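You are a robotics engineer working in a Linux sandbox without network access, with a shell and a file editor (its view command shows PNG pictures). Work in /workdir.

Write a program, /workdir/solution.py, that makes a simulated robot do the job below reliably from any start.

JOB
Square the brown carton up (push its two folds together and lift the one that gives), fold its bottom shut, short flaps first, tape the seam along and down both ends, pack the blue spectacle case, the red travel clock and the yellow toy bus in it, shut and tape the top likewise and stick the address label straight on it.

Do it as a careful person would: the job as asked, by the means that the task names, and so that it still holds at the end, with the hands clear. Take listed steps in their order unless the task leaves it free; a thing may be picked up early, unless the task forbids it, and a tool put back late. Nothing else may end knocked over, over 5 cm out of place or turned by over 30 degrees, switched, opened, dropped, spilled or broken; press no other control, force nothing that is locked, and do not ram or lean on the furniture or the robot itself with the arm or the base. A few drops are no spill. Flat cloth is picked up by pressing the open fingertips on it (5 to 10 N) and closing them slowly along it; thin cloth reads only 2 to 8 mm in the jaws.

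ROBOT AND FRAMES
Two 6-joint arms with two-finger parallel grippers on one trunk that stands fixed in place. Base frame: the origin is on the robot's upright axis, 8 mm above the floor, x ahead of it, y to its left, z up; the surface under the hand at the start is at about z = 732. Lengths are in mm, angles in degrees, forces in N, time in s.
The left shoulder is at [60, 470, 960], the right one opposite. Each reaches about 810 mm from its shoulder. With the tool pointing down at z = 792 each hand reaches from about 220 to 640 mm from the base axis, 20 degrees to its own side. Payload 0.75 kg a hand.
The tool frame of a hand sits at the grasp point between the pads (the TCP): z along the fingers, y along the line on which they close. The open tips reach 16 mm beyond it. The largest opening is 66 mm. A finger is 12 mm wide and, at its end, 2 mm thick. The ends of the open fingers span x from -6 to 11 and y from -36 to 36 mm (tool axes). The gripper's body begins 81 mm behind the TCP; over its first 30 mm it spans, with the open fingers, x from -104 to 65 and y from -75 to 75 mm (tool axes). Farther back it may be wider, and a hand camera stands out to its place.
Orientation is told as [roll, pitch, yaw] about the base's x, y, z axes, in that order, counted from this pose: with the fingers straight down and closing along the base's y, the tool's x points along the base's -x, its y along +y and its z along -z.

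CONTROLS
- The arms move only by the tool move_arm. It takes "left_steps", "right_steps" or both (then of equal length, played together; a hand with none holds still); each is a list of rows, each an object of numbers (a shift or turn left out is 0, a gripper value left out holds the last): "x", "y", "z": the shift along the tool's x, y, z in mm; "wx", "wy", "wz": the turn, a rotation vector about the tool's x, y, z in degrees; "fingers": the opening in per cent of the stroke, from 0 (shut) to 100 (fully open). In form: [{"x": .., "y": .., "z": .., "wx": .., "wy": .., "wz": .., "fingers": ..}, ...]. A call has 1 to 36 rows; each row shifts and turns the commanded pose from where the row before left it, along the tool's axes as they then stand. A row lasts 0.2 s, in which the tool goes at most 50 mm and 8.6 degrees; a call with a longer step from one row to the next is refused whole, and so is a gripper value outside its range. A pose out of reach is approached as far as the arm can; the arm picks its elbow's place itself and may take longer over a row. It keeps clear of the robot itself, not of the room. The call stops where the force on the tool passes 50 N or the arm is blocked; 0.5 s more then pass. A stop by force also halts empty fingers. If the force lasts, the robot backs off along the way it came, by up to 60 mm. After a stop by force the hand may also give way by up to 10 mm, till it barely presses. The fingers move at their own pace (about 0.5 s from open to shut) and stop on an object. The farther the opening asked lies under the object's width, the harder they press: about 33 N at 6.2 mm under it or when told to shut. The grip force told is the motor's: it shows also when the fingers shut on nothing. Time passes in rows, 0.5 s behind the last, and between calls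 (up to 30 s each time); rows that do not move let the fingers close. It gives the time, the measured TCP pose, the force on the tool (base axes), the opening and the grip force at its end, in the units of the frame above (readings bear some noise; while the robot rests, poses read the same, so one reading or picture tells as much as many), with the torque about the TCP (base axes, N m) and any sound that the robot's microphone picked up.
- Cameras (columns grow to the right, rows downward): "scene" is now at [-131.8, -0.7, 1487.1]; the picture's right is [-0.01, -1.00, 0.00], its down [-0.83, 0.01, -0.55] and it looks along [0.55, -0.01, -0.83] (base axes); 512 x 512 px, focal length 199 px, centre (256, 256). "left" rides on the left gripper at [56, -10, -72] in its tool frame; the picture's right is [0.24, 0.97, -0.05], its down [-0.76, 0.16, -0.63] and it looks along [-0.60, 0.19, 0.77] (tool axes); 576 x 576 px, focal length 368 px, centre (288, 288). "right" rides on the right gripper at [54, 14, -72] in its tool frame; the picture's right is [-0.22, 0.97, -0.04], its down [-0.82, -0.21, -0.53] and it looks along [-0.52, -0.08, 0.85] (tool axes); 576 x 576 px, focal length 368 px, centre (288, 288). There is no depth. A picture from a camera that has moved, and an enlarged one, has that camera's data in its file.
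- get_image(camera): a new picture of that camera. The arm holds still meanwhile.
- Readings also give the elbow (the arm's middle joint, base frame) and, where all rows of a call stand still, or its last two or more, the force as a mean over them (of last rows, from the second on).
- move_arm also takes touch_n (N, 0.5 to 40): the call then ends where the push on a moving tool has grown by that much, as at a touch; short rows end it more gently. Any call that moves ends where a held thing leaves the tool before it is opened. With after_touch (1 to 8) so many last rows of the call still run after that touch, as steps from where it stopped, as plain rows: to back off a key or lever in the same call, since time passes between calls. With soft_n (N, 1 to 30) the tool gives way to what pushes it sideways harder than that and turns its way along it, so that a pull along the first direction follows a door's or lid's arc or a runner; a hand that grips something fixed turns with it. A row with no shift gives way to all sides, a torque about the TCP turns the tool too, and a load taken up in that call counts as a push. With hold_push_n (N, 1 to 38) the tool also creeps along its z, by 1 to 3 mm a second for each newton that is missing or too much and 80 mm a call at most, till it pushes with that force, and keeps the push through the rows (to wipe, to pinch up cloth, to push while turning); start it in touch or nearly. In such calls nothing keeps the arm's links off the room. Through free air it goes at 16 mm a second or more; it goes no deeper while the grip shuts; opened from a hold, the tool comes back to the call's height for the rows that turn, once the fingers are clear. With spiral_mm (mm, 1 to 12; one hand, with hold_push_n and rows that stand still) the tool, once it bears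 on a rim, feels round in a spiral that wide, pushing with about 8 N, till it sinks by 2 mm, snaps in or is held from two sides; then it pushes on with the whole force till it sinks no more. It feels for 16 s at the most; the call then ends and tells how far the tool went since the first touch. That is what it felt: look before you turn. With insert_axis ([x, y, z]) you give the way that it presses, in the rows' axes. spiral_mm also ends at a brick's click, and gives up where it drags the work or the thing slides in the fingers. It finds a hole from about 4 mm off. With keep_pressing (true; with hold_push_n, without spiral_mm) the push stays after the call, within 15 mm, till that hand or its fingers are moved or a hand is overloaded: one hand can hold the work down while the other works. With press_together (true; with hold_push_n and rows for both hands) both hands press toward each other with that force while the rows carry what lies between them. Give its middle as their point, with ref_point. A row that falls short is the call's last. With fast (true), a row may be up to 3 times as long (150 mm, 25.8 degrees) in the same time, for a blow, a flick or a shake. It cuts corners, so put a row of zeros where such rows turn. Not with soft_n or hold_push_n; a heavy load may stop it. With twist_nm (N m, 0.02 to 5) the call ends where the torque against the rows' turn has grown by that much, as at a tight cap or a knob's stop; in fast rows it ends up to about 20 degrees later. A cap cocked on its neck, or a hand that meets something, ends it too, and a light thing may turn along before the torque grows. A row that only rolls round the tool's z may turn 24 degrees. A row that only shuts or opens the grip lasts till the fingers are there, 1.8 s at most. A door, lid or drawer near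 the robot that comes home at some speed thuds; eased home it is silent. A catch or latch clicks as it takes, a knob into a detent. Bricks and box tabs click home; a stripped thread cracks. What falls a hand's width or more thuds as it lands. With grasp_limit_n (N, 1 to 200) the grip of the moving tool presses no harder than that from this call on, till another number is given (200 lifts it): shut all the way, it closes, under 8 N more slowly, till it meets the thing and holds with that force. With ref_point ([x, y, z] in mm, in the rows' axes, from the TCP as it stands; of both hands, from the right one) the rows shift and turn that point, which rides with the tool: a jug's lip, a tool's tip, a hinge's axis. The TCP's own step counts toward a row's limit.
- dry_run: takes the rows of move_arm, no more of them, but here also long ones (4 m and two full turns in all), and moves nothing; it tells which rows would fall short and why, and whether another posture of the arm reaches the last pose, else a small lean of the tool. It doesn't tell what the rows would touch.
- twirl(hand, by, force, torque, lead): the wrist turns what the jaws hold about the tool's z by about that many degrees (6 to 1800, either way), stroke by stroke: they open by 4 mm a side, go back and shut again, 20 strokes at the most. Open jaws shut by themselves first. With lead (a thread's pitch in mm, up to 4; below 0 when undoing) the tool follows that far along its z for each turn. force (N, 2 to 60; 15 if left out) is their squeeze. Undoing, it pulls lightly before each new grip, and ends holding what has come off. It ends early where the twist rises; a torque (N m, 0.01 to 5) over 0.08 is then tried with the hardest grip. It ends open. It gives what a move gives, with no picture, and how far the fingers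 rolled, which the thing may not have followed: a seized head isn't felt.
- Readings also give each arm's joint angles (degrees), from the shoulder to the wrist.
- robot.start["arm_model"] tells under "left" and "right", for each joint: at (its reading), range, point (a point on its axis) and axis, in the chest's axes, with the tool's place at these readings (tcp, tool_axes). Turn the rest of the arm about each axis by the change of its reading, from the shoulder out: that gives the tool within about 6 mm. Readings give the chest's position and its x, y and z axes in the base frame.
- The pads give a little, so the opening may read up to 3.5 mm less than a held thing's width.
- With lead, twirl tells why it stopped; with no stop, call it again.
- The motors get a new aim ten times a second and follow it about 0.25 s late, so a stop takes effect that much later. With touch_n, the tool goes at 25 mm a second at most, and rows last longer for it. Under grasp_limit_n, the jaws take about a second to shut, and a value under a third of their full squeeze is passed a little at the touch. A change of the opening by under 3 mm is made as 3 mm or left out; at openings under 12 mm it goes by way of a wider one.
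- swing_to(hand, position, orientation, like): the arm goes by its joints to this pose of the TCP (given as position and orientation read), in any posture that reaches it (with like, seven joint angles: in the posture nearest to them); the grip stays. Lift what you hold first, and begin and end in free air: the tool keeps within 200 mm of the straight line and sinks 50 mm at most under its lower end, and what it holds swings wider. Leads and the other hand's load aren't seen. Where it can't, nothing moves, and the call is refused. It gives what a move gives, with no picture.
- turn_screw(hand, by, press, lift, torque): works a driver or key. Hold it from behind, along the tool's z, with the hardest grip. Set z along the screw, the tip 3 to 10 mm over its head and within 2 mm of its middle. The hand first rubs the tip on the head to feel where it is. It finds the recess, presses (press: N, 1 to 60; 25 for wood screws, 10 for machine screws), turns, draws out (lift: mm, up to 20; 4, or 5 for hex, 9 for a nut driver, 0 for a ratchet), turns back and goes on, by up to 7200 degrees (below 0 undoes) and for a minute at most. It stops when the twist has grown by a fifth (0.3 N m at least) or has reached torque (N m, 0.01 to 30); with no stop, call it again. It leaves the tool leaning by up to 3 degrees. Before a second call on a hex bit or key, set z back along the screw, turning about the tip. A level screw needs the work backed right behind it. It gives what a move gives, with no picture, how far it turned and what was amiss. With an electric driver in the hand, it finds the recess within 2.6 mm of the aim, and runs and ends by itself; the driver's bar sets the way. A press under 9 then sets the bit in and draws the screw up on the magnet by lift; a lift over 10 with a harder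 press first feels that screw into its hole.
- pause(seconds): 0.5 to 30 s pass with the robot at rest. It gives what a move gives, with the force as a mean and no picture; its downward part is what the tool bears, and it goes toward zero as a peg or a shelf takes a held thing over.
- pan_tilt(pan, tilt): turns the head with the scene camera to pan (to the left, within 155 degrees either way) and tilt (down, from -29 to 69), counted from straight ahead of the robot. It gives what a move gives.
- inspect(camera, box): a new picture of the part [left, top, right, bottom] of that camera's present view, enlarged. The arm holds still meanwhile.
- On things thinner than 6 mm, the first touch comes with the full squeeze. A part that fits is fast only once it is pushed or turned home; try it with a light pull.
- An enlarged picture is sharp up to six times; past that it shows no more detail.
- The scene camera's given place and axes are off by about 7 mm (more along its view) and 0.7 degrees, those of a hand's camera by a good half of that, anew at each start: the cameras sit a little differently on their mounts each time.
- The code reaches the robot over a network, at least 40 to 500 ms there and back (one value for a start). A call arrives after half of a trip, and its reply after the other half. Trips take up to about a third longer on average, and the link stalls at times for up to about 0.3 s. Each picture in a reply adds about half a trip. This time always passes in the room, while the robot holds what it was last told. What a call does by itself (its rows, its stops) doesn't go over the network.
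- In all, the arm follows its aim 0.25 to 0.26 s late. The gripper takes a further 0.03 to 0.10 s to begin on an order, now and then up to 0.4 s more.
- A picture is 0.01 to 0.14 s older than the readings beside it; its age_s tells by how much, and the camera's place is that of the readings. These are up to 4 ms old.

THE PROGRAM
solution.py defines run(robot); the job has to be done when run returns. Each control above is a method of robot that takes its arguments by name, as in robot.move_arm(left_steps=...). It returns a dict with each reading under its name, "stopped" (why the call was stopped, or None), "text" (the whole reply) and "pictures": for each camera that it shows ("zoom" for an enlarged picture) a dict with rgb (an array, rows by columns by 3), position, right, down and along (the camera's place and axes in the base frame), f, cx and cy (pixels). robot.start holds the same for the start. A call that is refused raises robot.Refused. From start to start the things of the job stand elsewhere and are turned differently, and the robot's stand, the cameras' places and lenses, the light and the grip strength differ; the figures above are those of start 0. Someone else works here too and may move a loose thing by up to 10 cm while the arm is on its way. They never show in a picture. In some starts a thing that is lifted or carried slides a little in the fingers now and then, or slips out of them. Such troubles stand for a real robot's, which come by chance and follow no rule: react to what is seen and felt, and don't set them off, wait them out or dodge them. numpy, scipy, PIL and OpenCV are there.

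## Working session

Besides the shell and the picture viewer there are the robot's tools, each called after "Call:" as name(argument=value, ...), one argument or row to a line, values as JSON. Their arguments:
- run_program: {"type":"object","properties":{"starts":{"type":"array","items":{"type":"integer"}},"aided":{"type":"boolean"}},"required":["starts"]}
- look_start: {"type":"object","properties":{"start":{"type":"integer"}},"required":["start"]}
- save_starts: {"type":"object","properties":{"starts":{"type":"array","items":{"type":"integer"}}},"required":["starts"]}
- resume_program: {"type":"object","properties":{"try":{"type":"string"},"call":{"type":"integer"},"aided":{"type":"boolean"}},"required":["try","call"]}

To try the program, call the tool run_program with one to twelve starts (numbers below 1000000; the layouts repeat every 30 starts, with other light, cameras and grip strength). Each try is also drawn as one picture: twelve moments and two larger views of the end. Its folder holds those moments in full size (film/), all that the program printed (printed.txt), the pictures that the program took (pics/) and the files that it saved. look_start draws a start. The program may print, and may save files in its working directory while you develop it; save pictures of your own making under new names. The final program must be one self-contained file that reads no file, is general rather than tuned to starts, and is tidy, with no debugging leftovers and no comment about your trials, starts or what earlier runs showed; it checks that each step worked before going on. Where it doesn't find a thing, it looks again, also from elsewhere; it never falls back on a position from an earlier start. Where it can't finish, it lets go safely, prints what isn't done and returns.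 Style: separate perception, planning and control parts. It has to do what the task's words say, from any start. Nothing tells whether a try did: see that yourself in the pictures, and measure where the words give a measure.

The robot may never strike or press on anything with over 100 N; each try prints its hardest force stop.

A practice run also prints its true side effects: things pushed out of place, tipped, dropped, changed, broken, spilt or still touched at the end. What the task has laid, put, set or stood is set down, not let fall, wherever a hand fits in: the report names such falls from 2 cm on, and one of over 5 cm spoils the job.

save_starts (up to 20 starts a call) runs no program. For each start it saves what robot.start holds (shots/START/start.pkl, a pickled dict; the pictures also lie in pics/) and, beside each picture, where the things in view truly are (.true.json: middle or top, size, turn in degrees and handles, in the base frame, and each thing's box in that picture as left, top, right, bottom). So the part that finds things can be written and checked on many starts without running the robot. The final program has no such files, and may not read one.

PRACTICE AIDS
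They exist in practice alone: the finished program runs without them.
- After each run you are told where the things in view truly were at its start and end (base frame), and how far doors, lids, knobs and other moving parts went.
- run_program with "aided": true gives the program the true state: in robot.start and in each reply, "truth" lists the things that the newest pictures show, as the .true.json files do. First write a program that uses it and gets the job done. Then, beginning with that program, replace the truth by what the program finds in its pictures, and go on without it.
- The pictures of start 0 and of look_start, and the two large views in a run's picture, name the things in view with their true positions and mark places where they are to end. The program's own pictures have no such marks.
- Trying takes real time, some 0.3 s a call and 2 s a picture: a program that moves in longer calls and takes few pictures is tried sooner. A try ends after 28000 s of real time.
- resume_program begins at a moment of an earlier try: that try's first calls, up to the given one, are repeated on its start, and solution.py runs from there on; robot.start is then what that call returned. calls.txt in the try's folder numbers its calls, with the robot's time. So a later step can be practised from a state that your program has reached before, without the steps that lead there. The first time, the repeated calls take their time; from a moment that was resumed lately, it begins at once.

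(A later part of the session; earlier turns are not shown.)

```bash
cd /workdir; cat > tmp/e.py <<'EOF'
import sys; sys.path.insert(0,'/workdir/dev')
from sub import *
between('j_','def plan_side_hold','GUN_WEIGHT, CARTON_WEIGHT','''def plan_side_hold(carton, boxes):
    """The left hand steadies the carton from beside the seam, clear of the gun."""
    spot, push = carton.rim.at((-20, 50, BOARD)), carton.base.R @ (-2, -1.5, -18)
    return Room('left', boxes, 0).choose(pressing(spot, tool_axes(carton.base.yaw - turn, lean, -90), 0, push, 30)
                                         for turn, lean in around((60, 75), (42, 50)))


''')
sub('r_','''    def press_roller(''','''    def twist_off(self):
        """Turn the left fingertips to and fro as they leave the board, which may cling to them."""
        pose = self.arms['left'].aim
        self.rig.move(step=10, left=[tip_pose(pose.at(TIP) + height * UP, pose.R @ rot_z(roll))
                                     for height, roll in ((3, 0), (7, 35), (11, -35), (30, 0))])

    def press_roller(''')
sub('r_','''        self.shift({'left': 30 * UP}, step=10)
        self.half_taped = False''','''        self.twist_off()
        self.half_taped = False''')
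EOF
python3 tmp/e.py; grep -l "robot's body" runs/*/log.txt | head -30; grep -h "robot's body" runs/125_start15/log.txt | head -3; grep -n "" runs/125_start15/log.txt | sed -n '/get_ready done/,$p' | cut -c1-170 | awk 'NR<=75'
```

```text
runs/069_start1/log.txt
runs/094_start1/log.txt
runs/125_start1/log.txt
runs/125_start15/log.txt
#108 !! move_arm  ["right hand out of reach, approached as far as the arm can: row 4 (row 4: the arm would meet the robot's body; short by 8.0 mm and 0.0 degrees)"]
#149 !! move_arm  ["right hand out of reach, approached as far as the arm can: row 1 (row 1: the arm would meet the robot's body; short by 9.0 mm and 0.0 degrees)"]
#150 !! move_arm  ["right hand out of reach, approached as far as the arm can: row 1 (row 1: the arm would meet the robot's body; short by 12.0 mm and 0.0 degrees)"]
31:== get_ready done #59 t=114
32:#60 t=114 view look_at_carton<_look2 bw=178 lw=2 [275.0, -420.0, 748.0] -111.0 0
33:  carton q=0.30 len=1796 [272, -417, 747] yaw -111.0 corner 2.8 [0, 0, 0, 0]
34:#61 t=114 view look_at_carton<_look2 bw=178 lw=2 [275.0, -420.0, 748.0] -111.0 0
35:  carton q=0.31 len=1776 [273, -418, 747] yaw -111.0 corner 2.0 [0, 0, 0, 0]
36:room 0.87 [80, 147, 21] case
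37:#62 t=114 view look<look_for bw=178 lw=2   
38:fits [np.float64(1.27)]
39:found spectacle case ([318, -74, 764], 60, np.float64(1.27))
40:#64 t=141 view is_gone<straddle bw=178 lw=2   
41:there 0.56 294
42:#65 sinks_to L [314,-76,768] sf[4,1,1] F[0,-1,0] w66
43:#66 sinks_to L [313,-75,754] sf[5,0,3] F[0,2,0] w66
44:#67 grasp L [313,-75,754] sf[5,0,3] F[0,3,1] w52
45:#68 pick_up L [315,-78,810] sf[2,3,-3] F[-1,0,-2] w52
46:#70 set_down L [404,177,766] sf[-1,-1,0] F[0,0,1] w52
47:#71 set_down L [403,177,760] sf[0,-2,1] F[-1,-1,1] w52
48:#72 set_down L [403,178,754] sf[1,-2,2] F[-2,2,0] w52
49:#73 release L [403,177,754] sf[0,-2,2] F[1,0,-1] w52
50:#74 release L [402,178,753] sf[2,-3,3] F[-2,2,0] w66
51:#75 withdraw L [404,176,817] sf[-1,-1,-1] F[0,0,-1] w66
52:#77 t=167 view look<look_for bw=178 lw=2   
53:fits [np.float64(1.26)]
54:found spectacle case ([405, 177, 764], -16, np.float64(1.26))
55:#78 t=167 view look_at_carton<_look2 bw=178 lw=2 [275.0, -420.0, 748.0] -111.0 0
56:  carton q=0.30 len=1777 [273, -418, 747] yaw -111.0 corner 2.0 [0, 0, 0, 0]
57:room 0.87 [80, 147, 21]
58:#80 drag R [302,-347,756] sf[-2,-1,0] F[0,0,2] w0
59:#81 advance R [301,-347,755] sf[-1,-1,1] F[1,0,2] w0
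60:#82 advance R [301,-347,754] sf[-1,-1,0] F[0,-1,6] w0
61:#83 advance R [301,-347,754] sf[-1,-1,0] F[0,-1,7] w0
62:#84 advance R [302,-343,754] sf[-1,5,0] F[-2,-6,16] w0
63:#85 advance R [303,-331,754] sf[-1,2,0] F[-2,-2,8] w0
64:#86 advance R [304,-321,755] sf[-1,1,0] F[-2,-4,9] w0
65:#87 advance R [306,-311,754] sf[-2,0,0] F[-3,-3,9] w0
66:#88 advance R [308,-301,755] sf[-3,-1,0] F[-2,-3,8] w0
67:#89 advance R [309,-291,755] sf[-2,-1,-1] F[-1,-4,8] w0
68:#90 advance R [310,-283,755] sf[-2,0,-1] F[-1,-4,10] w0
69:#91 advance R [312,-274,754] sf[-3,0,-1] F[-2,-4,9] w0
70:#92 advance R [313,-264,754] sf[-3,-1,-1] F[-2,-3,10] w0
71:#93 advance R [314,-255,754] sf[-2,0,-1] F[-2,-4,8] w0
72:#94 advance R [316,-245,754] sf[-3,-1,-1] F[-2,-4,11] w0
73:#95 advance R [317,-236,754] sf[-3,-1,-1] F[-2,-3,9] w0
74:#96 advance R [318,-226,754] sf[-2,-1,-1] F[-2,-5,10] w0
75:#97 advance R [320,-217,754] sf[-3,-1,-1] F[-2,-4,11] w0
76:#98 advance R [320,-209,754] sf[-2,0,-1] F[-1,-4,10] w0
77:#99 advance R [321,-199,754] sf[-2,-1,-1] F[-1,-5,10] w0
78:#100 advance R [322,-189,754] sf[-2,-1,-1] F[-2,-5,10] w0
79:#101 advance R [322,-189,754] sf[-2,-1,-1] F[-1,-4,10] w0
80:#102 advance R [322,-189,754] sf[-2,-1,-1] F[-1,-4,10] w0
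81:#103 drag R [322,-189,781] sf[0,0,1] F[0,0,-2] w0
82:#104 t=207 view look_at_carton<_look2 bw=178 lw=2   
83:#105 t=207 view look_at_carton<_look2 bw=178 lw=2   
84:  carton q=0.33 len=1409 [273, -246, 747] yaw -130.4 corner 2.3 [0, 0, 0, 0]
85:#106 t=207 view look_at_carton<_look2 bw=178 lw=2   
86:  carton q=0.30 len=1317 [273, -247, 747] yaw -130.4 corner 2.0 [0, 0, 0, 0]
87:room 0.62 [109, 1, 35]
88:#108 !! move_arm  ["right hand out of reach, approached as far as the arm can: row 4 (row 4: the arm would meet the robot's body; short by 8.0 mm and 0.0 degrees)"]
89:#108 drag R [216,-314,768] sf[-2,-2,-9] F[1,0,0] w0
90:#109 advance R [216,-314,768] sf[-2,-2,-9] F[1,0,2] w0
91:#110 advance R [216,-314,768] sf[-2,-2,-10] F[0,0,0] w0
92:#111 advance R [216,-314,768] sf[-2,-2,-11] F[1,1,2] w0
93:#112 advance R [216,-314,768] sf[-2,-2,-12] F[0,0,2] w0
94:#113 advance R [216,-314,768] sf[-2,-2,-13] F[1,0,1] w0
95:#114 advance R [216,-314,768] sf[-2,-2,-14] F[1,0,1] w0
96:#115 advance R [216,-314,767] sf[-1,-1,-14] F[1,0,1] w0
97:#116 advance R [216,-314,767] sf[-1,-1,-15] F[0,0,2] w0
98:#117 advance R [216,-314,767] sf[-1,-1,-16] F[2,1,0] w0
99:#118 advance R [216,-314,767] sf[-1,-1,-17] F[1,0,0] w0
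100:#119 advance R [220,-318,764] sf[3,2,-14] F[-2,-1,0] w0
101:#120 advance R [231,-315,764] sf[1,0,-16] F[-1,-1,1] w0
102:#121 advance R [241,-315,763] sf[1,0,-15] F[-2,-1,1] w0
103:#122 advance R [251,-314,762] sf[-1,-1,-16] F[-1,-1,0] w0
104:#123 advance R [261,-312,762] sf[-1,-2,-16] F[-1,-1,0] w0
105:#124 advance R [269,-313,763] sf[0,-2,-17] F[-1,0,1] w0
```

```bash
cd /workdir; ls runs/125_start15 | grep png | head -40; python3 dev/mont.py 2 600 runs/125_start15/p078*.png runs/125_start15/p105*.png; grep -h "robot's body" runs/069_start1/log.txt runs/094_start1/log.txt runs/125_start1/log.txt | cut -c1-200 | head; grep -B2 -A3 "robot's body" runs/125_start1/log.txt | cut -c1-160 | head -20
```

```text
film.png
p006_survey.png
p007_genexpr.png
p008_genexpr.png
p011_raw.png
p014_raw.png
p017_raw.png
p020_raw.png
p023_raw.png
p026_raw.png
p057_survey.png
p058_genexpr.png
p059_genexpr.png
p060_look_at_carton.png
p061_look_at_carton.png
p062_look.png
p064_is_gone.png
p077_look.png
p078_look_at_carton.png
p104_look_at_carton.png
p105_look_at_carton.png
p106_look_at_carton.png
p134_look_at_carton.png
p135_look_at_carton.png
p164_look_at_carton.png
p165_look_at_carton.png
p194_look_at_carton.png
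p195_look_at_carton.png
p224_look_at_carton.png
#146 !! move_arm  ["right hand out of reach, approached as far as the arm can: row 25 (row 25: the arm would meet the robot's body; short by 4.0 mm and 0.0 degrees)"]
#259 !! move_arm  ["left hand out of reach, approached as far as the arm can: row 1 (row 1: the arm would meet the robot's body; short by 8.0 mm and 1.0 degrees)"]
#314 !! move_arm  ["left hand out of reach, approached as far as the arm can: row 4 (row 4: the arm would meet the robot's body; short by 3.0 mm and 0.0 degrees)"]
#313 t=771 view look_at_carton<_look2 bbf=90 bw=91 fbf=90 lbf=90 lw=89 rbf=90 rw=89 [370.0, -132.0, 884.0] -41.0 180
  carton q=0.32 len=2402 [366, -133, 740] yaw -40.0 corner 91.5 [3, 1, 0, 0]
#314 !! move_arm  ["left hand out of reach, approached as far as the arm can: row 4 (row 4: the arm would meet the robot's body; short by 3.0 mm and 0.0 degrees
#314 squeeze L [243,-72,809] sf[2,0,-2] F[0,2,2] w0 R [442,-239,808] sf[0,-1,-1] F[-2,0,1] w0
#315 squeeze L [257,-84,810] sf[1,0,-3] F[-1,2,2] w0 R [431,-227,810] sf[-2,0,-3] F[2,1,-2] w0
#316 squeeze L [258,-87,812] sf[1,3,-5] F[-8,9,1] w0 R [431,-227,811] sf[-2,-1,-4] F[11,-7,1] w0
```

View /workdir/tmp/m.png

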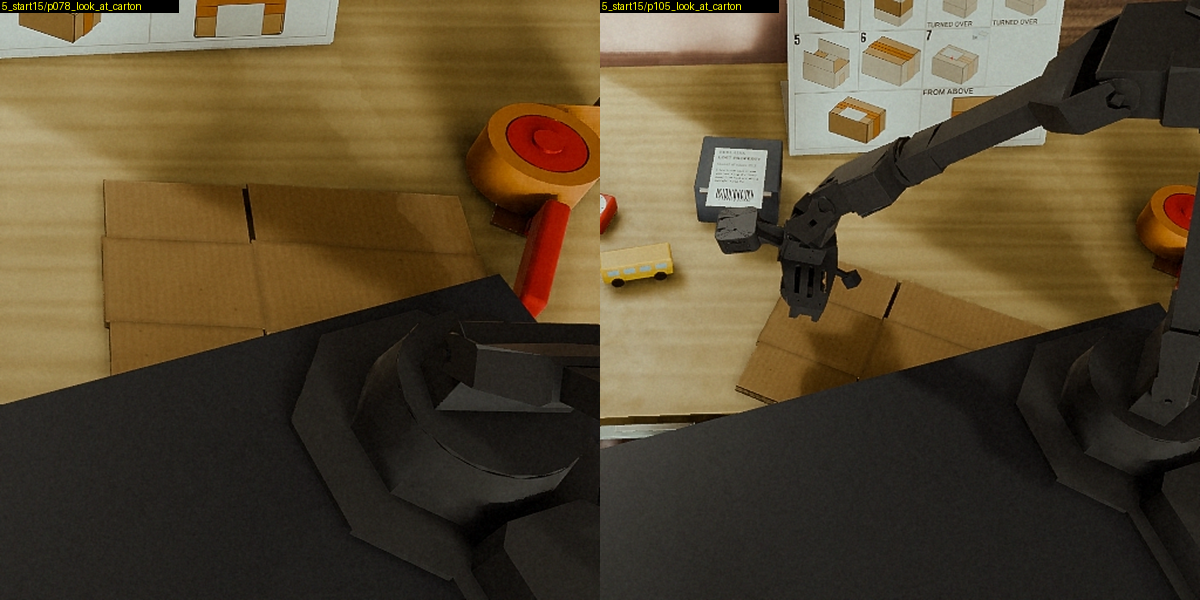

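```bash
cd /workdir/dev; cat cp.py; cat > ../tmp/t1.py <<'EOF'
import sys; sys.path.insert(0,'/workdir/dev')
from cp import *
for run,n,side in (('125_start15',105,'right'),):
    job=load_job(run,n); sc=job.scene
    print(sc.carton.base.p, sc.carton.base.yaw, LENGTH, WIDTH)
    plan=plan_flat_place(sc); place=plan.option[0]
    spots = {side: [dragged_at(each, side) for each in (sc.carton, place)] for side in SIDES}
    for s in SIDES:
        p=plan_drag(s,*spots[s],sc.boxes()); print(s,p.slack,[x.p for x in spots[s]])
    way=p.option
    for dz in (0,5,10,15,20):
        pose=way[1].shifted(dz*UP); q=Kinematics('right').inverse(pose)
        for name,b in (('plate',[ROBOT_PLATE]),('bases',ARM_BASES)):
            r=Room('right',b,0); g=r.gaps(q); i=g.argmin(); print(dz,name,g.min().round(1), r.hand[i] if i<len(r.hand) else 'forearm')
    print(q, pose.R.round(2))
job=load_job('125_start1',312); sc=job.scene
a=job.arms['left']
for dz in (0,-30,-50):
    q=a.inverse(a.aim.shifted(dz*UP)); r=Room('left',[ROBOT_PLATE],0); g=r.gaps(q); i=g.argmin(); print(dz,a.aim.at(TIP)+dz*UP,g.min().round(1), r.hand[i] if i<len(r.hand) else 'forearm')
EOF
OMP_NUM_THREADS=1 python3 ../tmp/t1.py; grep -n "def boxes" -A12 ../src/g_scene.py;  grep -n "def fixtures" -A8 ../src/g_scene.py
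```

```text
import sys; sys.path.insert(0,'/workdir/dev')
import lib
from lib import *
class _U(pickle.Unpickler):
    def persistent_load(s,k): return None if k=='robot' else getattr(lib,k)
def load_job(run,name):
    n,d=_U(open(glob.glob(f'/workdir/runs/{run}/cp_{name}.pkl')[0],'rb')).load(); j=Job.__new__(Job); j.__dict__.update(d); j.scene.__dict__.setdefault("gun_droops",False); return j
[ 341.   -165.8   745.25] -130.4 210.0 140.0
left 0.9786551120447339 [array([ 321.56, -188.65,  755.25]), array([ 337.39, -149.89,  755.25])]
right 0.11904487370835982 [array([ 214.62, -314.3 ,  758.25]), array([ 323.  , -314.26,  758.25])]
0 plate 1.4 [-1.7  0.  16. ]
0 bases 44.1 [-1.7  1.7 16. ]
5 plate 3.8 [-1.7  0.  16. ]
5 bases 44.1 [-1.7  1.7 16. ]
10 plate 3.8 [-1.7  0.  16. ]
10 bases 44.1 [-1.7  1.7 16. ]
15 plate 3.8 [-1.7  0.  16. ]
15 bases 44.1 [-1.7  1.7 16. ]
20 plate 4.7 [-1.7  0.  16. ]
20 bases 44.1 [-1.7  1.7 16. ]
[ 47.7   -1.14 155.35  -6.86  16.07 -42.58] [[ 0.12 -0.98  0.14]
 [-0.99 -0.11  0.1 ]
 [-0.09 -0.15 -0.98]]
0 [244.67 -72.73 857.1 ] 36.8 [-1.7  0.  16. ]
-30 [244.67 -72.73 827.1 ] 25.6 [-1.7  0.  16. ]
-50 [244.67 -72.73 807.1 ] 5.6 [-1.7  0.  16. ]
64:    def boxes(self, but=()):
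65-        loose = self.lying(kind for kind in (GUN, *ITEMS) if kind not in but)
66-        return self.fixtures() + [box for thing in loose for box in thing.boxes()]
67-
68-    def imagined(self, carton=None, without=None):
69-        """The scene with the carton elsewhere, or without an item."""
70-        scene = copy.copy(self)
71-        scene.carton, scene.taken = carton or self.carton, self.taken | {without}
72-        return scene
73-
74-    def lying(self, kinds):
75-        """Those of some things that are known to lie on the table."""
76-        return [self.things[kind] for kind in kinds if kind in self.things and kind not in self.taken]
58:    def fixtures(self):
59-        """Boxes round all that has to stay where it is, but for the gun."""
60-        leaflet = self.things[LEAFLET].pose
61-        board = Box(leaflet @ Pose(np.zeros(3), rot_y(30)), vec(-3, -213, -80), vec(150, 213, 304))
62-        return [board, self.feeder, self.overhang, ROBOT_PLATE, *ARM_BASES]
63-
64-    def boxes(self, but=()):
65-        loose = self.lying(kind for kind in (GUN, *ITEMS) if kind not in but)
66-        return self.fixtures() + [box for thing in loose for box in thing.boxes()]
```

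```bash
cd /workdir; sed -n '/shut_bottom done/,$p' runs/125_start6/log.txt | cut -c1-190 | head -90; sed -n 60,164p src/a_geom.py
```

```text
== shut_bottom done #169 t=438
#170 t=438 view look<look_for fbf=46 [404.0, -180.0, 855.0] -36.0 90
fits [np.float64(1.11), None, None, None]
found tape gun ([535, -483, 761], -32, np.float64(1.11))
#172 t=454 view is_gone<straddle bbf=50 bw=91 fbf=46 lbf=88 lw=89 [404.0, -180.0, 855.0] -36.0 90
there 0.43 105
#173 sinks_to R [494,-481,763] sf[0,-2,0] F[-1,0,1] w54
#174 sinks_to R [493,-480,752] sf[1,-3,0] F[-1,-1,2] w54
#175 grasp R [494,-481,752] sf[0,-2,0] F[-2,0,1] w22
#176 take_gun R [496,-480,803] sf[-2,-3,-1] F[2,0,-6] w22
#178 t=468 view look_at_gun<see_gun_seat bbf=50 bw=91 fbf=46 lbf=88 rbf=88 rw=89 [404.0, -180.0, 855.0] -36.0 90
gun [1.4, -0.1, -0.4, 1.4, 7.0, -3.2] 1.05
#180 t=478 view look_at_carton<_look2 bbf=50 bw=91 fbf=46 lbf=88 lw=89 rbf=88 [404.0, -180.0, 855.0] -36.0 90
  carton q=0.33 len=2459 [406, -183, 854] yaw -36.3 corner 89.0 [46, 88, 50, 89]
#182 hold_down L [410,-99,914] sf[4,-1,-6] F[-1,2,17] w64
#183 draw_tape R [598,-220,1022] sf[0,-1,-2] F[3,1,-4] w22
#184 !! move_arm  ['heard: rip']
#184 press_roller R [590,-214,1036] sf[1,-2,1] F[4,-2,-7] w22
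sunk 3.0 [2, -2, -1]
#185 !! move_arm  ['heard: rip']
#185 press_roller R [588,-213,1065] sf[2,-3,1] F[6,-3,-7] w22
sunk 3.5 [5, -4, -1]
#186 !! move_arm  ['heard: rip, rip']
#186 press_roller R [529,-174,1096] sf[-2,4,0] F[3,0,6] w22
sunk -4.0 [5, -4, -5]
#187 !! move_arm  ['heard: rip']
#187 press_roller R [491,-145,1096] sf[-3,4,3] F[3,1,5] w22
sunk -0.4 [5, -4, -5]
#188 draw_tape L [412,-100,940] sf[1,0,-2] F[0,0,-2] w66
#190 hold_down L [452,-78,913] sf[11,4,-2] F[1,-1,16] w0
#191 !! move_arm  ['heard: rip, rip, rip']
#191 press_roller R [415,-90,1098] sf[-3,4,3] F[2,0,4] w22
sunk -1.5 [6, -5, -5]
#192 !! move_arm  ['heard: rip, rip, rip']
#192 press_roller R [336,-31,1087] sf[-3,4,3] F[0,-2,4] w22
sunk -1.0 [7, -5, -3]
#193 !! move_arm  ['heard: rip, rip']
#193 press_roller R [264,25,1006] sf[-8,4,-2] F[-5,4,-3] w22
sunk 8.5 [1, -1, -6]
#194 press_roller R [265,24,1007] sf[-7,3,-3] F[-6,3,-2] w23
sunk 7.5 [-5, 4, -11]
#195 !! move_arm  ['heard: rip']
#195 press_roller R [261,26,982] sf[-1,0,-2] F[-7,5,-2] w23
sunk 0.1 [-5, 4, -11]
#196 !! move_arm  ['heard: snap']
#196 cut_tape R [296,0,1015] sf[2,-1,-5] F[-5,8,-3] w23
#197 draw_tape R [621,-239,1116] sf[-2,2,-1] F[-5,-1,-7] w22
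#198 twist_off L [463,-75,947] sf[0,0,-6] F[2,-2,-1] w0
#199 !! move_arm stopped in row 14 (right hand): the held thing left the tool; the commanded pose is now the measured one []
#200 release R [598,-454,911] sf[0,0,-2] F[0,0,-1] w0
#201 release R [599,-455,914] sf[-2,1,-4] F[1,0,0] w66
PRINT Once more, since the right hand has missed or lost what it was to hold.
#206 t=565 view look<look_for  [404.0, -181.0, 855.0] -36.0 90
fits [None, None, None, None]
found tape gun None
#207 t=565 view look<look_for  [404.0, -181.0, 855.0] -36.0 90
fits [np.float64(0.87), np.float64(1.11), None, None]
found tape gun ([811, -457, 762], -25, np.float64(1.11))
#208 t=565 view look<look_for  [404.0, -181.0, 855.0] -36.0 90
fits [None, np.float64(1.01), None, None]
found tape gun ([814, -452, 762], -24, np.float64(1.01))
Traceback (most recent call last):
  File "solution.py", line 3550, in run
    try: (getattr(job,name) if hasattr(job,name) else lambda: globals()[name](job))()
         ~~~~~~~~~~~~~~~~~~~~~~~~~~~~~~~~~~~~~~~~~~~~~~~~~~~~~~~~~~~~~~~~~~~~~~~~~~^^
  File "solution.py", line 2407, in attempts
    return step(worker, *arguments)
  File "solution.py", line 3299, in tape_seam
    self.put_gun_back()
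    ~~~~~~~~~~~~~~~~~^^
  File "solution.py", line 2407, in attempts
    return step(worker, *arguments)
  File "solution.py", line 2822, in put_gun_back
    scene, gun = self.scene, self.find_gun()
                             ~~~~~~~~~~~~~^^
  File "solution.py", line 2761, in find_gun
    self.move_gun(plan_gun_rest(scene, carrying_grasps(scene, gun), kind,
    ~~~~~~~~~~~~~^^^^^^^^^^^^^^^^^^^^^^^^^^^^^^^^^^^^^^^^^^^^^^^^^^^^^^^^
  File "solution.py", line 2743, in move_gun
    raise Trouble('the tape gun is out of reach')
<run_path>.Trouble: the tape gun is out of reach

PRINT FAILED tape_bottom #208 Trouble('the tape gun is out of reach')
    return np.array([[c, 0, s], [0, 1, 0], [-s, 0, c]])


def rot_z(angle):
    c, s = cos(angle), sin(angle)
    return np.array([[c, -s, 0], [s, c, 0], [0, 0, 1]])


def from_rotvec(v):
    return cv2.Rodrigues(np.radians(np.asarray(v, float)))[0]


def to_rotvec(axes):
    return Rotation.from_matrix(axes).as_rotvec(degrees=True)


class Pose(namedtuple('Pose', 'p R')):
    """A frame: its origin, and its axes as the columns of a matrix."""

    def at(self, local):
        return np.asarray(local, float) @ self.R.T + self.p

    def local(self, points):
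        return (np.asarray(points, float) - self.p) @ self.R

    def __matmul__(self, other):
        return Pose(self.at(other.p), self.R @ other.R)

    def inverse(self):
        return Pose(-self.p @ self.R, self.R.T)

    def shifted(self, shift):
        return Pose(self.p + shift, self.R)

    def toward(self, other, share):
        turn = to_rotvec(self.R.T @ other.R)
        return Pose(self.p + share * (other.p - self.p), self.R @ from_rotvec(share * turn))

    def gap(self, other):
        """The distance and the angle to another pose."""
        return norm(other.p - self.p), norm(to_rotvec(self.R.T @ other.R))

    @property
    def yaw(self):
        return heading(self.R[:, 0])


def upright(x, y, z, yaw):
    return Pose(vec(x, y, z), rot_z(yaw))


def box_corners(low, high):
    return np.array(list(itertools.product(*zip(low, high))), float)


class Box(namedtuple('Box', 'pose low high')):
    """A block, given by two opposite corners in a frame."""

    def corners(self):
        return self.pose.at(box_corners(self.low, self.high))

    def distance(self, points):
        """How far each point is from the block; negative inside it."""
        local = self.pose.local(points)
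        beyond = np.maximum(self.low - local, local - self.high)
        return np.linalg.norm(np.maximum(beyond, 0), axis=-1) + np.minimum(beyond.max(-1), 0)


class Blocks:
    """Several boxes, to be tested against many points at once."""

    def __init__(self, boxes):
        self.axes = np.array([box.pose.R for box in boxes])
        self.middles = np.array([box.pose.at((box.low + box.high) / 2) for box in boxes])[:, None]
        self.halves = np.array([(box.high - box.low) / 2 for box in boxes])[:, None]

    def gaps(self, points):
        """For each box, how far the nearest point is from it; negative if one is inside."""
        beyond = np.abs((points - self.middles) @ self.axes) - self.halves
        return (np.sqrt((np.maximum(beyond, 0) ** 2).sum(2)) + np.minimum(beyond.max(2), 0)).min(1)

    def hide(self, eye, points):
        """Which points lie behind a box, seen from an eye."""
        origin, rays = (eye - self.middles) @ self.axes, (points - eye) @ self.axes + 1e-9
        inset = np.sign(rays) * (self.halves - 0.3)
        enter, leave = ((-inset - origin) / rays).max(2), ((inset - origin) / rays).min(2)
        return (enter < np.minimum(leave, 1)).any(0)


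def standing_box(pose, length, width, height):
    return Box(pose, vec(-length / 2, -width / 2, 0), vec(length / 2, width / 2, height))


class Trouble(Exception):
    """A step of the job cannot be carried on."""


class Cramped(Trouble):
    """There is no plan for a step that keeps within reach and clear of the other things."""


class Mishap(Trouble):
    """Something has been moved, missed or lost from the fingers, and the step can begin anew."""
```

```bash
cd /workdir; cat src/l_plan_gun.py; grep -n "GUN" src/e_things.py
```

```text
# ======================================================================================
# Planning: picking the tape gun up and laying it down
# ======================================================================================

def gun_way(gun, grasp):
    """The right hand's poses at a resting gun: on the handle, off it, and above it."""
    tool = gun.pose @ gun.kind.rest @ grasp
    off = tool @ upright(0, 0, -55 * (gun.kind is GUN_TIPPED), 0)
    return [tool, off, off.shifted(70 * UP)]


def gun_slack(scene, gun, grasp):
    """How well the right hand can pick the gun up where it rests, or lay it down there."""
    room = Room('right', scene.boxes(but=[GUN]) + [scene.carton.box, scene.top()], 54)
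    return 1.5 * room.slack(gun_way(gun, grasp)[::2])


def plan_gun_grasp(scene, gun):
    """A grasp with which the gun can be picked up and led along the seam; a little askew where the wrist needs it."""
    def slacks(grasp):
        yield gun_slack(scene, gun, grasp)
        yield 2 * taping_slack(scene.carton, scene.boxes(but=[GUN]), grasp)

    return best_of((Pose(GUN_GRIP, rot_z(turn) @ rot_x(cant) @ gun_grasp(lean).R)
                    for lean, turn, cant in around(GUN_LEANS, either_way(12, 4), either_way(8, 8))), least(slacks))


def carrying_grasps(scene, gun):
    """All grasps with which the gun can be picked up where it rests, the best first."""
    grasps, roll = [], Blocks(gun.boxes()[:2])
    rest, backs = gun.kind.rest, (30,) if gun.kind is GUN_ON_FACE else (0, 30)
    for lean, back, spin, turn in around((20, 10, 30, 0, -20, 45, -40), backs, (180, 0), either_way(8, 8)):
        grasp = rest.inverse() @ Pose(rest.at(GUN_GRIP - back * EX), rot_z(turn) @ tool_axes(0, lean, spin))
        if roll.gaps(gun_way(gun, grasp)[0].at(hand_points(54))).min() > 2 and gun_slack(scene, gun, grasp) > 0:
            grasps.append(grasp)
    return sorted(grasps, key=lambda grasp: gun_slack(scene, gun, grasp) < 0.5)


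def plan_gun_move(scene, grasps, goal):
    """The one of some grasps with which the gun can be laid down as a goal has it, and that goal."""
    return best_of(((grasp, goal) for grasp in grasps), lambda move: gun_slack(scene, goal, move[0]))


def plan_gun_rest(scene, grasps, kind=GUN, further=lambda gun: 1.0):
    """The same for a free place in the open, where the gun rests on some side and has slack for what is to follow."""
    blocks = Blocks(scene.boxes(but=[GUN]) + [scene.carton.box])
    points = Thing(kind, upright(0, 0, 0, 0), np.ones(3), 0).outline()

    def slacks(gun):
        yield scene.edge_distance(gun.pose.at(points)).min() / 30
        yield blocks.gaps(gun.pose.at(points)).min() / 25 - 0.6
        yield plan_gun_move(scene, grasps, gun).slack
        yield further(gun)

    places = (upright(400 + x, y - 560, scene.table, 40 + yaw) @ upright(-GUN_GRIP[0], 0, 0, 0)
              for x, y, yaw in around(either_way(120, 40), either_way(150, 50), either_way(180, 20)))
    rest = best_of((Thing(kind, place, np.ones(3), 0) for place in places), least(slacks))
    return rest and plan_gun_move(scene, grasps, rest.option)


def toppled(gun):
    """Where a gun that stands on edge comes to lie when it is pushed over onto its plate."""
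    rest, half_width = gun.kind.rest, 42 if gun.kind is GUN_ON_ROLLER else 82
    return Thing(GUN, gun.pose @ upright(0, -half_width * np.sign(rest.R[1, 2]), 0, 0), np.ones(3), 0)


def plan_toppling(scene, gun):
    """The right hand's poses for that push. It is high on the roll and rises with it, or the gun would slide."""
    if gun.kind is GUN_ON_FACE or least(functools.partial(resting_slacks, scene, gap=10))(toppled(gun)) <= 0:
        return Choice(None, 0.0)
    hub = (gun.pose @ gun.kind.rest @ upright(*HUB, 0)).shifted(28 * UP)
    push = unit(toppled(gun).pose.p - gun.pose.p) + 0.55 * UP
    return plan_drag('right', hub.shifted(-28 * push), hub.shifted(65 * push), scene.boxes(but=[GUN]) + [scene.carton.box])


def plan_gun_pull(scene, gun):
    """Where the gun, lying flat beyond the right hand's grasp, is to be slid by its roll."""
    return plan_pull(scene, gun, 'right', lambda moved: len(carrying_grasps(scene, moved)) / 6)


50:HUB, GUN_GRIP = vec(184, 29, 55), vec(105, 0, 29)
78:        facing = unit(self.rest.local(eye) - GUN_GRIP)[2]
82:GUNS = GUN, GUN_ON_FACE, GUN_ON_ROLL, GUN_ON_ROLLER = Gun(0, 0), Gun(3, 177), Gun(22, -90), Gun(5, 90)
83:GUN_TIPPED = Gun(8, -102)       # from its face so far that it comes to rest on its roll
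92:        return GUN if isinstance(self.kind, Gun) else self.kind
```

```bash
cd /workdir/dev; sed -n 45,125p ../src/e_things.py; cat > ../tmp/t1.py <<'EOF'
import sys; sys.path.insert(0,'/workdir/dev')
from cp import *
job=load_job('125_start6',207); sc=job.scene
gun=sc.things[GUN]; print(gun.kind is GUN_ON_FACE, gun.pose.p, gun.pose.yaw, gun.middle)
g=carrying_grasps(sc,gun); print(len(g), [round(gun_slack(sc,gun,x),2) for x in g])
print(plan_gun_rest(sc,g,GUN_TIPPED,lambda m: plan_toppling(sc,m).slack).slack)
print(plan_gun_rest(sc,g,GUN_ON_FACE).slack)
print(plan_gun_pull(sc,gun).slack, sc.edge_distance(gun.outline()).min())
EOF
OMP_NUM_THREADS=1 python3 ../tmp/t1.py; python3 mont.py 2 600 ../runs/125_start6/p207*.png ../runs/125_start6/p208*.png
```

```text
LEAFLET = Kind('leaflet', [np.array([(x, y, z) for x, z in ((0, 3), (150, 264)) for y in (-210, 210)], float)],
               {'pale': [(150 * t, y, 264 * t) for t in (0.1, 0.35, 0.6) for y in (-190, 0, 190)]},
               np.arange(-40, 41, 4), 0.7)
TABLE = Kind('table', [grid((-350, 350), (-636, 636), (0,))], {}, np.arange(-24, 25, 1), 0.04)
ROLLER, ROLLER_RADIUS = vec(292, -27, 31), 13.0
HUB, GUN_GRIP = vec(184, 29, 55), vec(105, 0, 29)


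class Gun(Kind):
    """The tape gun as it rests on one of its sides. In its own frame x runs from the handle to the roller."""

    PLATE = np.array([(111, 40, 0), (113, -15, 0), (291, -33, 0), (297, -24, 0), (216, 43, 0)], float)
    BODY = [drum(*HUB[:2], 53.2, 6, 55), np.array([(231, 55, 8), (231, 55, 55), (281, -33, 8), (281, -33, 55)], float),
            drum(*ROLLER[:2], 12.2, 8, 55), rounded_block((0, -13, 11), (127, 13, 47), 6)]

    def __init__(self, slope, roll):
        def faces(z):
            return [drum(*HUB[:2], 37.5, z), drum(*HUB[:2], 53.5, z), drum(*ROLLER[:2], 12.5, z)]

        def look(nearest, **spots):
            return ('tape gun', [self.rest.at(solid) for solid in nearest + self.BODY],
                    {colour: self.rest.at(points) for colour, points in spots.items()}, np.arange(-180, 180, 6), 0.85)

        axes, handle = rot_y(-slope) @ rot_x(roll), grid((15, 40, 65), (0,), (29,))
        self.rest = Pose(-(np.vstack([self.PLATE, *self.BODY]) @ axes[2]).min() * UP, axes)
        super().__init__(*look([], glossy_red=handle, amber=drum(*HUB[:2], 45, 30)[::3]))
        self.face = Kind(*look(faces(55), glossy_red=np.vstack([handle, drum(*HUB[:2], 25, 55)[::3]])))
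        self.back = Kind(*look([self.PLATE, *faces(6)], glossy_red=handle))
        crossed = [np.clip(self.BODY[0], HUB - reach, HUB + reach) for reach in ((54, 36, 55), (36, 54, 55))]
        self.parts = list(map(self.rest.at, [*crossed, *self.BODY[2:], box_corners((120, -20, 0), (280, 10, 58))]))
        self.handle_width = np.abs(axes[1]) @ (0, 26, 41)

    def seen_from(self, eye):
        facing = unit(self.rest.local(eye) - GUN_GRIP)[2]
        return self.face if facing > 0.2 else self.back if facing < -0.2 else self


GUNS = GUN, GUN_ON_FACE, GUN_ON_ROLL, GUN_ON_ROLLER = Gun(0, 0), Gun(3, 177), Gun(22, -90), Gun(5, 90)
GUN_TIPPED = Gun(8, -102)       # from its face so far that it comes to rest on its roll


class Thing(namedtuple('Thing', 'kind pose stretch score')):
    """A thing as found: where it lies, and how much longer, wider and higher it is than its kind."""

    @property
    def key(self):
        """Its kind, whichever side it rests on."""
        return GUN if isinstance(self.kind, Gun) else self.kind

    def solids(self):
        return [self.pose.at(solid * self.stretch) for solid in self.kind.solids]

    def seen_in(self, picture):
        return self._replace(kind=self.kind.seen_from(self.pose.local(picture.camera.p)))

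    def lines(self, picture):
        return silhouettes(picture, self.seen_in(picture).solids(), self.kind.spacing)

    @property
    def size(self):
        return (self.kind.high - self.kind.low) * self.stretch

    @property
    def box(self):
        return Box(self.pose, self.kind.low * self.stretch, self.kind.high * self.stretch)

    def boxes(self):
        """Blocks that stand on the table and hold its parts."""
        parts = [part * self.stretch for part in self.kind.parts]
        return [Box(self.pose, part.min(0) * (1, 1, 0), part.max(0)) for part in parts]

    def outline(self):
        return np.vstack([edge_points(box.corners()) for box in self.boxes()])

    @property
    def middle(self):
        return self.box.corners().mean(0)

    def turns(self):
        """An item in each of the frames in which it has the same shape."""
        return [self._replace(pose=self.pose @ upright(0, 0, 0, turn))
True [ 682.18 -371.01  733.64] -25.199999999999996 [ 811.49 -457.41  762.01]
0 []
0.0
0.0
0.0 51.80147076084967
```

View /workdir/tmp/m.png

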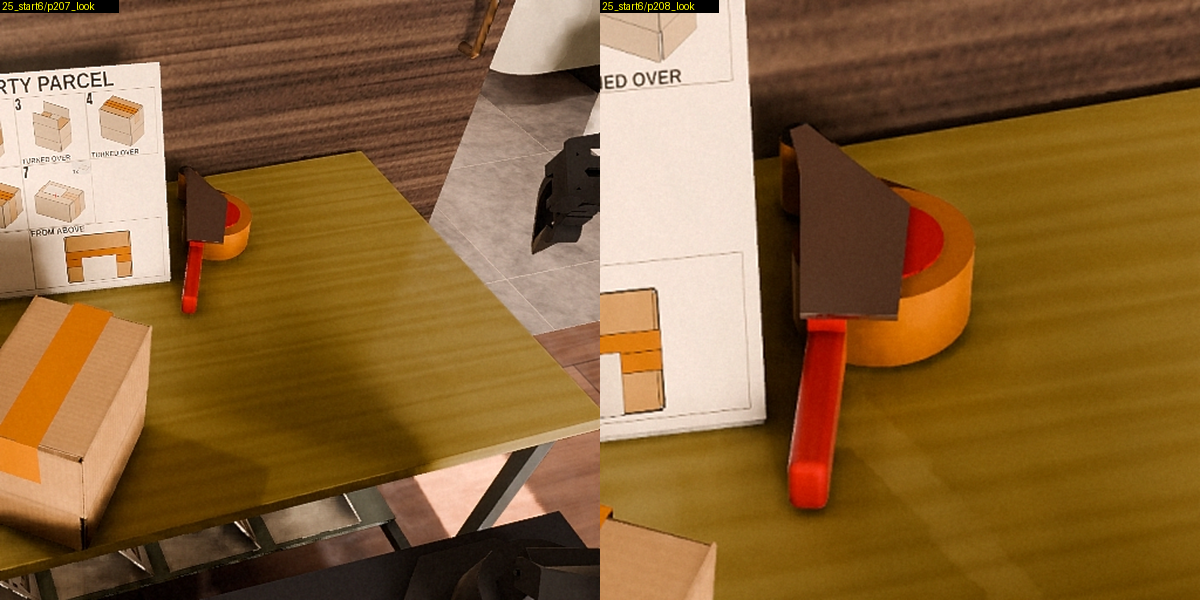

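```bash
cd /workdir; cp -r src tmp/src_ctx14a; grep -n "dragged_at\|plan_pull\|plan_gun_pull\|carrying_grasps" src/*.py dev/sim.py | grep -v "^src/l_\|def "; cat > tmp/e.py <<'EOF'
import sys; sys.path.insert(0,'/workdir/dev')
from sub import *
between('i_','def dragged_at','def item_grasp','''def dragged_at(carton, along=LENGTH - 15):
    """A frame on top of the flat carton, so far from its left fold."""
    return carton.base @ upright(along, 0, 9.5 + along / 55, 0)


def plan_drag(side, start, end, boxes):
    """Poses for a hand that comes down on something, slides it from frame to frame under its fingertips and rises."""
    radial = heading((start.p + end.p) / 2 - Kinematics(side).shoulder)
    spots = [start.p + 30 * UP, *np.linspace(start.p, end.p, 4), end.p + 25 * UP]
    options = around((20, 30, 10, 40, -5), (30, 0, -30), (0, 60, -60)) + around((50, 60), (0, 30), (-90, 90))
    return Room(side, boxes, 0).choose([tip_pose(spot, tool_axes(radial - SIDES[side] * turn, lean, roll))
                                        for spot in spots] for lean, turn, roll in options)


def plan_sliding(carton, place, boxes):
    """The poses of each hand that helps to slide the flat carton toward a place.

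    Where both cannot reach, one draws the carton along by its left end, or shifts it by its middle."""
    def plan(alongs):
        ways, slack = {}, 1.0
        for side, along in alongs.items():
            other_hand = [box for way in ways.values() for pose in way for box in hand_boxes(pose)]
            choice = plan_drag(side, dragged_at(carton, along), dragged_at(place, along), boxes + other_hand)
            ways[side], slack = choice.option or [], min(slack, choice.slack)
        return Choice(ways, slack)

    at_end, amid = (dragged_at(carton, along).gap(dragged_at(place, along))[0] for along in (30, LENGTH - 15))
    options = [{'left': 30, 'right': LENGTH - 15}] + [{'right': 30}] * int(at_end > amid / 2)
    options += [{'right': along} for along in (LENGTH - 15, 150, 110)]
    best = best_of(options, lambda alongs: 2 * plan(alongs).slack)
    return best and plan(best.option)


''')
between('p_','    def slide_flat_carton','    def make_room','')
sub('p_','''                self.slide_flat_carton(place)
''','''                self.drag(plan_sliding(carton, place, self.scene.boxes()).needed)
                self.scene.carton = place
''')
between('i_','def plan_pull',None,'''def plan_shift(scene, thing, slacks):
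    """Where a thing can be slid straight to, such that what slacks(moved) yields holds."""
    blocks, points = Blocks(scene.boxes(but=[thing.key]) + [scene.carton.box]), thing.outline()
    needed = np.minimum(blocks.gaps(points) - 2, 10)

    def all_slacks(moved):
        shift = moved.pose.p - thing.pose.p
        yield from resting_slacks(scene, moved, 15)
        yield all((blocks.gaps(points + share * shift) >= needed).all() for share in (0.2, 0.4, 0.6, 0.8))
        yield from slacks(moved)

    return best_of((thing._replace(pose=thing.pose.shifted(rot_z(way) @ EX * far))
                    for far in (60, 100, 140, 190) for way in range(0, 360, 20)), least(all_slacks))


def plan_pull(scene, thing, side='left', graspable=None):
    """Where a thing that cannot be picked up is to be slid under a hand's fingertips, and the poses for that."""
    def dragging(moved):
        return plan_drag(side, top, top.shifted(moved.pose.p - thing.pose.p), boxes)

    def slacks(moved):
        yield dragging(moved).slack
        short = thing._replace(pose=moved.pose.shifted(12 * unit(thing.pose.p - moved.pose.p)))
        yield graspable(short) if graspable else plan_item_grasp(scene, short).slack

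    boxes, part = scene.boxes(but=[thing.key]) + [scene.carton.box], thing.boxes()[0]
    top = part.pose @ upright(*(part.low + part.high)[:2] / 2, part.high[2], 0)
    plan = plan_shift(scene, thing, slacks)
    return plan and plan._replace(option=(plan.option, dragging(plan.option).option))


''')
sub('l_','''def carrying_grasps(scene, gun):
    """All grasps with which the gun can be picked up where it rests, the best first."""
    grasps, roll = [], Blocks(gun.boxes()[:2])
    rest, backs = gun.kind.rest, (30,) if gun.kind is GUN_ON_FACE else (0, 30)
    for lean, back, spin, turn in around((20, 10, 30, 0, -20, 45, -40), backs, (180, 0), either_way(8, 8)):
''','''def handle_grasps(scene, gun, backs, leans):
    """All grasps that the right hand can take on the resting gun, so far back on its handle; the best first."""
    grasps, roll, rest = [], Blocks(gun.boxes()[:2]), gun.kind.rest
    for lean, back, spin, turn in around(leans, backs, (180, 0), either_way(8, 8)):
''')
sub('l_','''def plan_gun_move(''','''def carrying_grasps(scene, gun):
    """Those with which it can be picked up."""
    return handle_grasps(scene, gun, (30,) if gun.kind is GUN_ON_FACE else (0, 30), (20, 10, 30, 0, -20, 45, -40))


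def plan_gun_move(''')
sub('l_','''def plan_gun_pull(scene, gun):
    """Where the gun, lying flat beyond the right hand's grasp, is to be slid by its roll."""
''','''def plan_gun_tow(scene, gun):
    """A grasp on the handle's end of a gun that cannot be picked up, and where it is to be slid by that."""
    def slacks(moved):
        yield plan_gun_move(scene, grasps, moved).slack
        yield len(carrying_grasps(scene, moved)) / 12

    grasps = handle_grasps(scene, gun, (60, 85), (45, 60, 30, 10, -20))
    plan = plan_shift(scene, gun, slacks)
    return plan and plan_gun_move(scene, grasps, plan.option)


def plan_gun_pull(scene, gun):
    """Where it is to be slid by its roll, if the handle is out of reach."""
''')
between('o_','    def take_gun','    def find_gun','''    def take_gun(self, grasp, lift=50.0):
        gun = self.scene.things[GUN]
        self.straddle('right', GUN, gun_way(gun, grasp)[0], min(gun.kind.handle_width + 28, WIDEST))
        self.grasp('right', GUN, gun_load(grasp) if lift else NO_LOAD, gun.kind.handle_width)
        if not (self.gun_is_out or self.gun_is_home()):
            self.gun_home = gun
        self.gun_is_out, self.gun_taken, self.gun_seat = True, grasp, grasp
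        self.shift({'right': lift * UP}, step=20)
        self.check_hold('right')

    def leave_gun(self, gun):
        self.release('right', min(self.arms['right'].width + 32, WIDEST))
        self.scene.things[GUN] = gun
        self.rig.move(step=15, right=gun_way(gun, self.gun_taken)[1:])

    def lay_gun(self, goal):
        tool = gun_way(goal, self.gun_taken)[0]
        self.travel('right', tool.shifted(50 * UP))
        self.set_down('right', tool, 11)
        self.leave_gun(goal)

    def slide_gun(self):
        """Slide the gun to where it can be picked up."""
        gun = self.scene.things[GUN]
        if tow := plan_gun_tow(self.scene, gun):
            grasp, moved = tow.option
            self.take_gun(grasp, lift=0)
            self.rig.move(step=10, right=gun_way(moved, grasp)[0])
            self.leave_gun(moved)
        elif pull := plan_gun_pull(self.scene, gun):
            moved, way = pull.option
            self.drag({'right': way})
            self.scene.things[GUN] = moved
        else:
            raise Trouble('the tape gun is out of reach')

    def move_gun(self, plan):
        """Lay the gun elsewhere by a plan, or slide it if there is none."""
        if not plan:
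            return self.slide_gun()
        grasp, goal = plan.option
        self.take_gun(grasp)
        self.lay_gun(goal)

''')
sub('o_','''            kind = GUN_TIPPED if gun.kind is GUN_ON_FACE else gun.kind
            self.move_gun(plan_gun_rest(scene, carrying_grasps(scene, gun), kind,
                                        lambda moved: plan_toppling(scene, moved).slack))
''','''            kind, grasps = GUN_TIPPED if gun.kind is GUN_ON_FACE else gun.kind, carrying_grasps(scene, gun)
            self.move_gun(plan_gun_rest(scene, grasps, kind, lambda moved: plan_toppling(scene, moved).slack)
                          or plan_gun_rest(scene, grasps, gun.kind))
''')
sub('b_','vec(172, 700, 835))','vec(175, 700, 837))')
EOF
python3 tmp/e.py; cd dev; cat >> ../tmp/t1.py <<'EOF'
import time; t=time.time()
p=plan_gun_tow(sc,gun); print('tow',p.slack,p.option[0].p,p.option[1].pose.p-gun.pose.p,time.time()-t)
job=load_job('125_start15',105); sc=job.scene
place=plan_flat_place(sc).option[0]; t=time.time()
p=plan_sliding(sc.carton,place,sc.boxes()); print(p.slack,{s:(w[1].at(TIP),w[-2].at(TIP),w[1].R[:,2]) for s,w in p.option.items()},time.time()-t)
EOF
OMP_NUM_THREADS=1 python3 ../tmp/t1.py
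```

```text
src/i_plan_steps.py:137:    carton, start = scene.carton, dragged_at(scene.carton)
src/i_plan_steps.py:145:        yield all((blocks.gaps(start.toward(dragged_at(moved), share).at(points)) >= needed - brushing).all()
src/i_plan_steps.py:153:    options.sort(key=lambda moved: np.dot(start.gap(dragged_at(moved)), (1, 3)))
src/k_plan_pack.py:61:            and (plan_aside(scene, thing, then) if plan_item_grasp(scene, thing) else plan_pull(scene, thing))]
src/n_hands.py:219:        scene, plan = self.scene, plan_pull(self.scene, thing)
src/n_hands.py:226:            if plan_pull(scene.imagined(without=other.kind), thing) and plan_aside(scene, other):
src/o_gun.py:39:        pull = plan_gun_pull(self.scene, self.scene.things[GUN])
src/o_gun.py:59:            self.move_gun(plan_gun_rest(scene, carrying_grasps(scene, gun), kind,
src/o_gun.py:71:            self.move_gun(plan_gun_rest(self.scene, carrying_grasps(self.scene, gun), GUN, slack))
src/o_gun.py:90:                grasps = carrying_grasps(scene, gun)
src/o_gun.py:122:            grasps, homing = (carrying_grasps(scene, each) for each in (gun, self.gun_home))
src/p_job.py:14:        spots = {side: [dragged_at(each, side) for each in (carton, place)] for side in SIDES}
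src/p_job.py:39:            log('room', round(plan.slack, 2), f0([*(dragged_at(place).p - dragged_at(carton).p)[:2], place.base.yaw - carton.base.yaw]), *[k.name.split()[1] for k in in_the_way])
True [ 682.18 -371.01  733.64] -25.199999999999996 [ 811.49 -457.41  762.01]
0 []
0.0
0.0
0.0 51.80147076084967
tow 0.6323096191225943 [20.  0. 29.] [-60.   0.   0.] 0.25941967964172363
0.5766245575358179 {'left': (array([ 321.56, -188.65,  755.3 ]), array([ 337.39, -149.89,  755.3 ]), array([ 0.25, -0.59, -0.77])), 'right': (array([ 214.62, -314.3 ,  758.3 ]), array([ 323.  , -314.26,  758.3 ]), array([-0.09, -0.01, -1.  ]))} 0.24385833740234375
```

```bash
cd /workdir; cat > tmp/x.py <<'EOF'

def trial(job):
    if job.scene.carton.corner < 10:
        job.square_up()
    else:
        job.put_gun_back()
EOF
python3 build.py trial 125_start6 207 125_start15 105 tmp/x.py; cd dev; (OMP_NUM_THREADS=1 python3 sim.py : all > ../tmp/sim.txt 2>&1 &)
```

```text
/workdir/runs/125_start6 []
/workdir/runs/125_start15 []
```

Call:
resume_program(
  try="125_start15",
  call=105,
  aided=true,
)

```text
start 15: the program ran to its end; ended at 302 s after 37 calls; force stops 0; side effects: none; picture: runs/129_start15/film.png
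truly, at the start (base frame, mm): blue spectacle case middle [322.0, -76.0, 764.0], turned -120.0 degrees; brown carton inside top [233.0, -404.0, 820.0], turned -111.0 degrees; red travel clock middle [584.0, 41.0, 761.0], turned -32.0 degrees; yellow toy bus middle [463.0, -9.0, 766.0], turned 85.0 degrees; address label middle [534.0, -173.0, 822.0], turned -110.0 degrees; brown carton left top flap middle [364.0, -416.0, 755.0], turned to 0.0 degrees (shut 90.0, open 0.0); brown carton front top flap middle [356.0, -451.0, 748.0], turned to 0.0 degrees (shut 90.0, open 0.0); brown carton left wall middle [287.0, -387.0, 755.0], turned to 2.0 degrees (shut 90.0, open 0.0); brown carton left bottom flap middle [210.0, -358.0, 755.0], turned to 0.0 degrees (shut 90.0, open 0.0); brown carton back top flap middle [306.0, -581.0, 757.0], turned to 0.0 degrees (shut 90.0, open 0.0); brown carton back wall middle [225.0, -551.0, 757.0], turned to 178.0 degrees (shut 90.0, open 0.0); parcel leaflet middle [680.0, -509.0, 879.0], turned -102.0 degrees; label feeder middle [559.0, -182.0, 784.0], turned -110.0 degrees; red tape gun middle [280.0, -753.0, 776.0], turned -47.0 degrees
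truly, at the end (base frame, mm): brown carton middle [324.0, -224.0, 748.0], turned -93.0 degrees; blue spectacle case middle [410.0, 175.0, 764.0], turned 165.0 degrees; red travel clock middle [584.0, 41.0, 761.0], turned -32.0 degrees; yellow toy bus middle [463.0, -9.0, 766.0], turned 85.0 degrees; address label middle [534.0, -173.0, 822.0], turned -110.0 degrees; brown carton back wall middle [322.0, -244.0, 891.0], turned to 98.2 degrees (shut 90.0, open 0.0); brown carton right wall middle [317.0, -340.0, 819.0], turned to 81.8 degrees (shut 90.0, open 0.0); brown carton back top flap middle [409.0, -248.0, 891.0], turned to 0.0 degrees (shut 90.0, open 0.0); brown carton left wall middle [329.0, -127.0, 820.0], turned to 81.8 degrees (shut 90.0, open 0.0); brown carton back bottom flap middle [236.0, -239.0, 891.0], turned to 0.0 degrees (shut 90.0, open 0.0); brown carton right top flap middle [400.0, -345.0, 819.0], turned to -0.0 degrees (shut 90.0, open 0.0); brown carton left top flap middle [411.0, -131.0, 820.0], turned to 0.0 degrees (shut 90.0, open 0.0); brown carton right bottom flap middle [235.0, -336.0, 819.0], turned to -0.0 degrees (shut 90.0, open 0.0); brown carton left bottom flap middle [246.0, -123.0, 820.0], turned to 0.0 degrees (shut 90.0, open 0.0); brown carton front bottom flap middle [237.0, -219.0, 748.0], turned to 0.1 degrees (shut 90.0, open 0.0); label feeder middle [559.0, -182.0, 784.0], turned -110.0 degrees
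truly, parts that move: brown carton left top flap turns from 90 (shut) to 0 (open) degrees: 0 at the start, 0 to 0 on the way, 0 at the end; brown carton front top flap turns from 90 (shut) to 0 (open) degrees: 0 at the start, 0 to 0 on the way, 0 at the end; brown carton left wall turns from 90 (shut) to 0 (open) degrees: 2 at the start, 2 to 135 on the way, 81.8 at the end; brown carton left bottom flap turns from 90 (shut) to 0 (open) degrees: 0 at the start, 0 to 0 on the way, 0 at the end; brown carton back top flap turns from 90 (shut) to 0 (open) degrees: 0 at the start, 0 to 0 on the way, 0 at the end; brown carton back wall turns from 90 (shut) to 0 (open) degrees: 178 at the start, 45 to 178 on the way, 98.2 at the end; brown carton front bottom flap turns from 90 (shut) to 0 (open) degrees: 0 at the start, 0 to 0.1 on the way, 0.1 at the end; brown carton back bottom flap turns from 90 (shut) to 0 (open) degrees: 0 at the start, 0 to 0 on the way, 0 at the end
```

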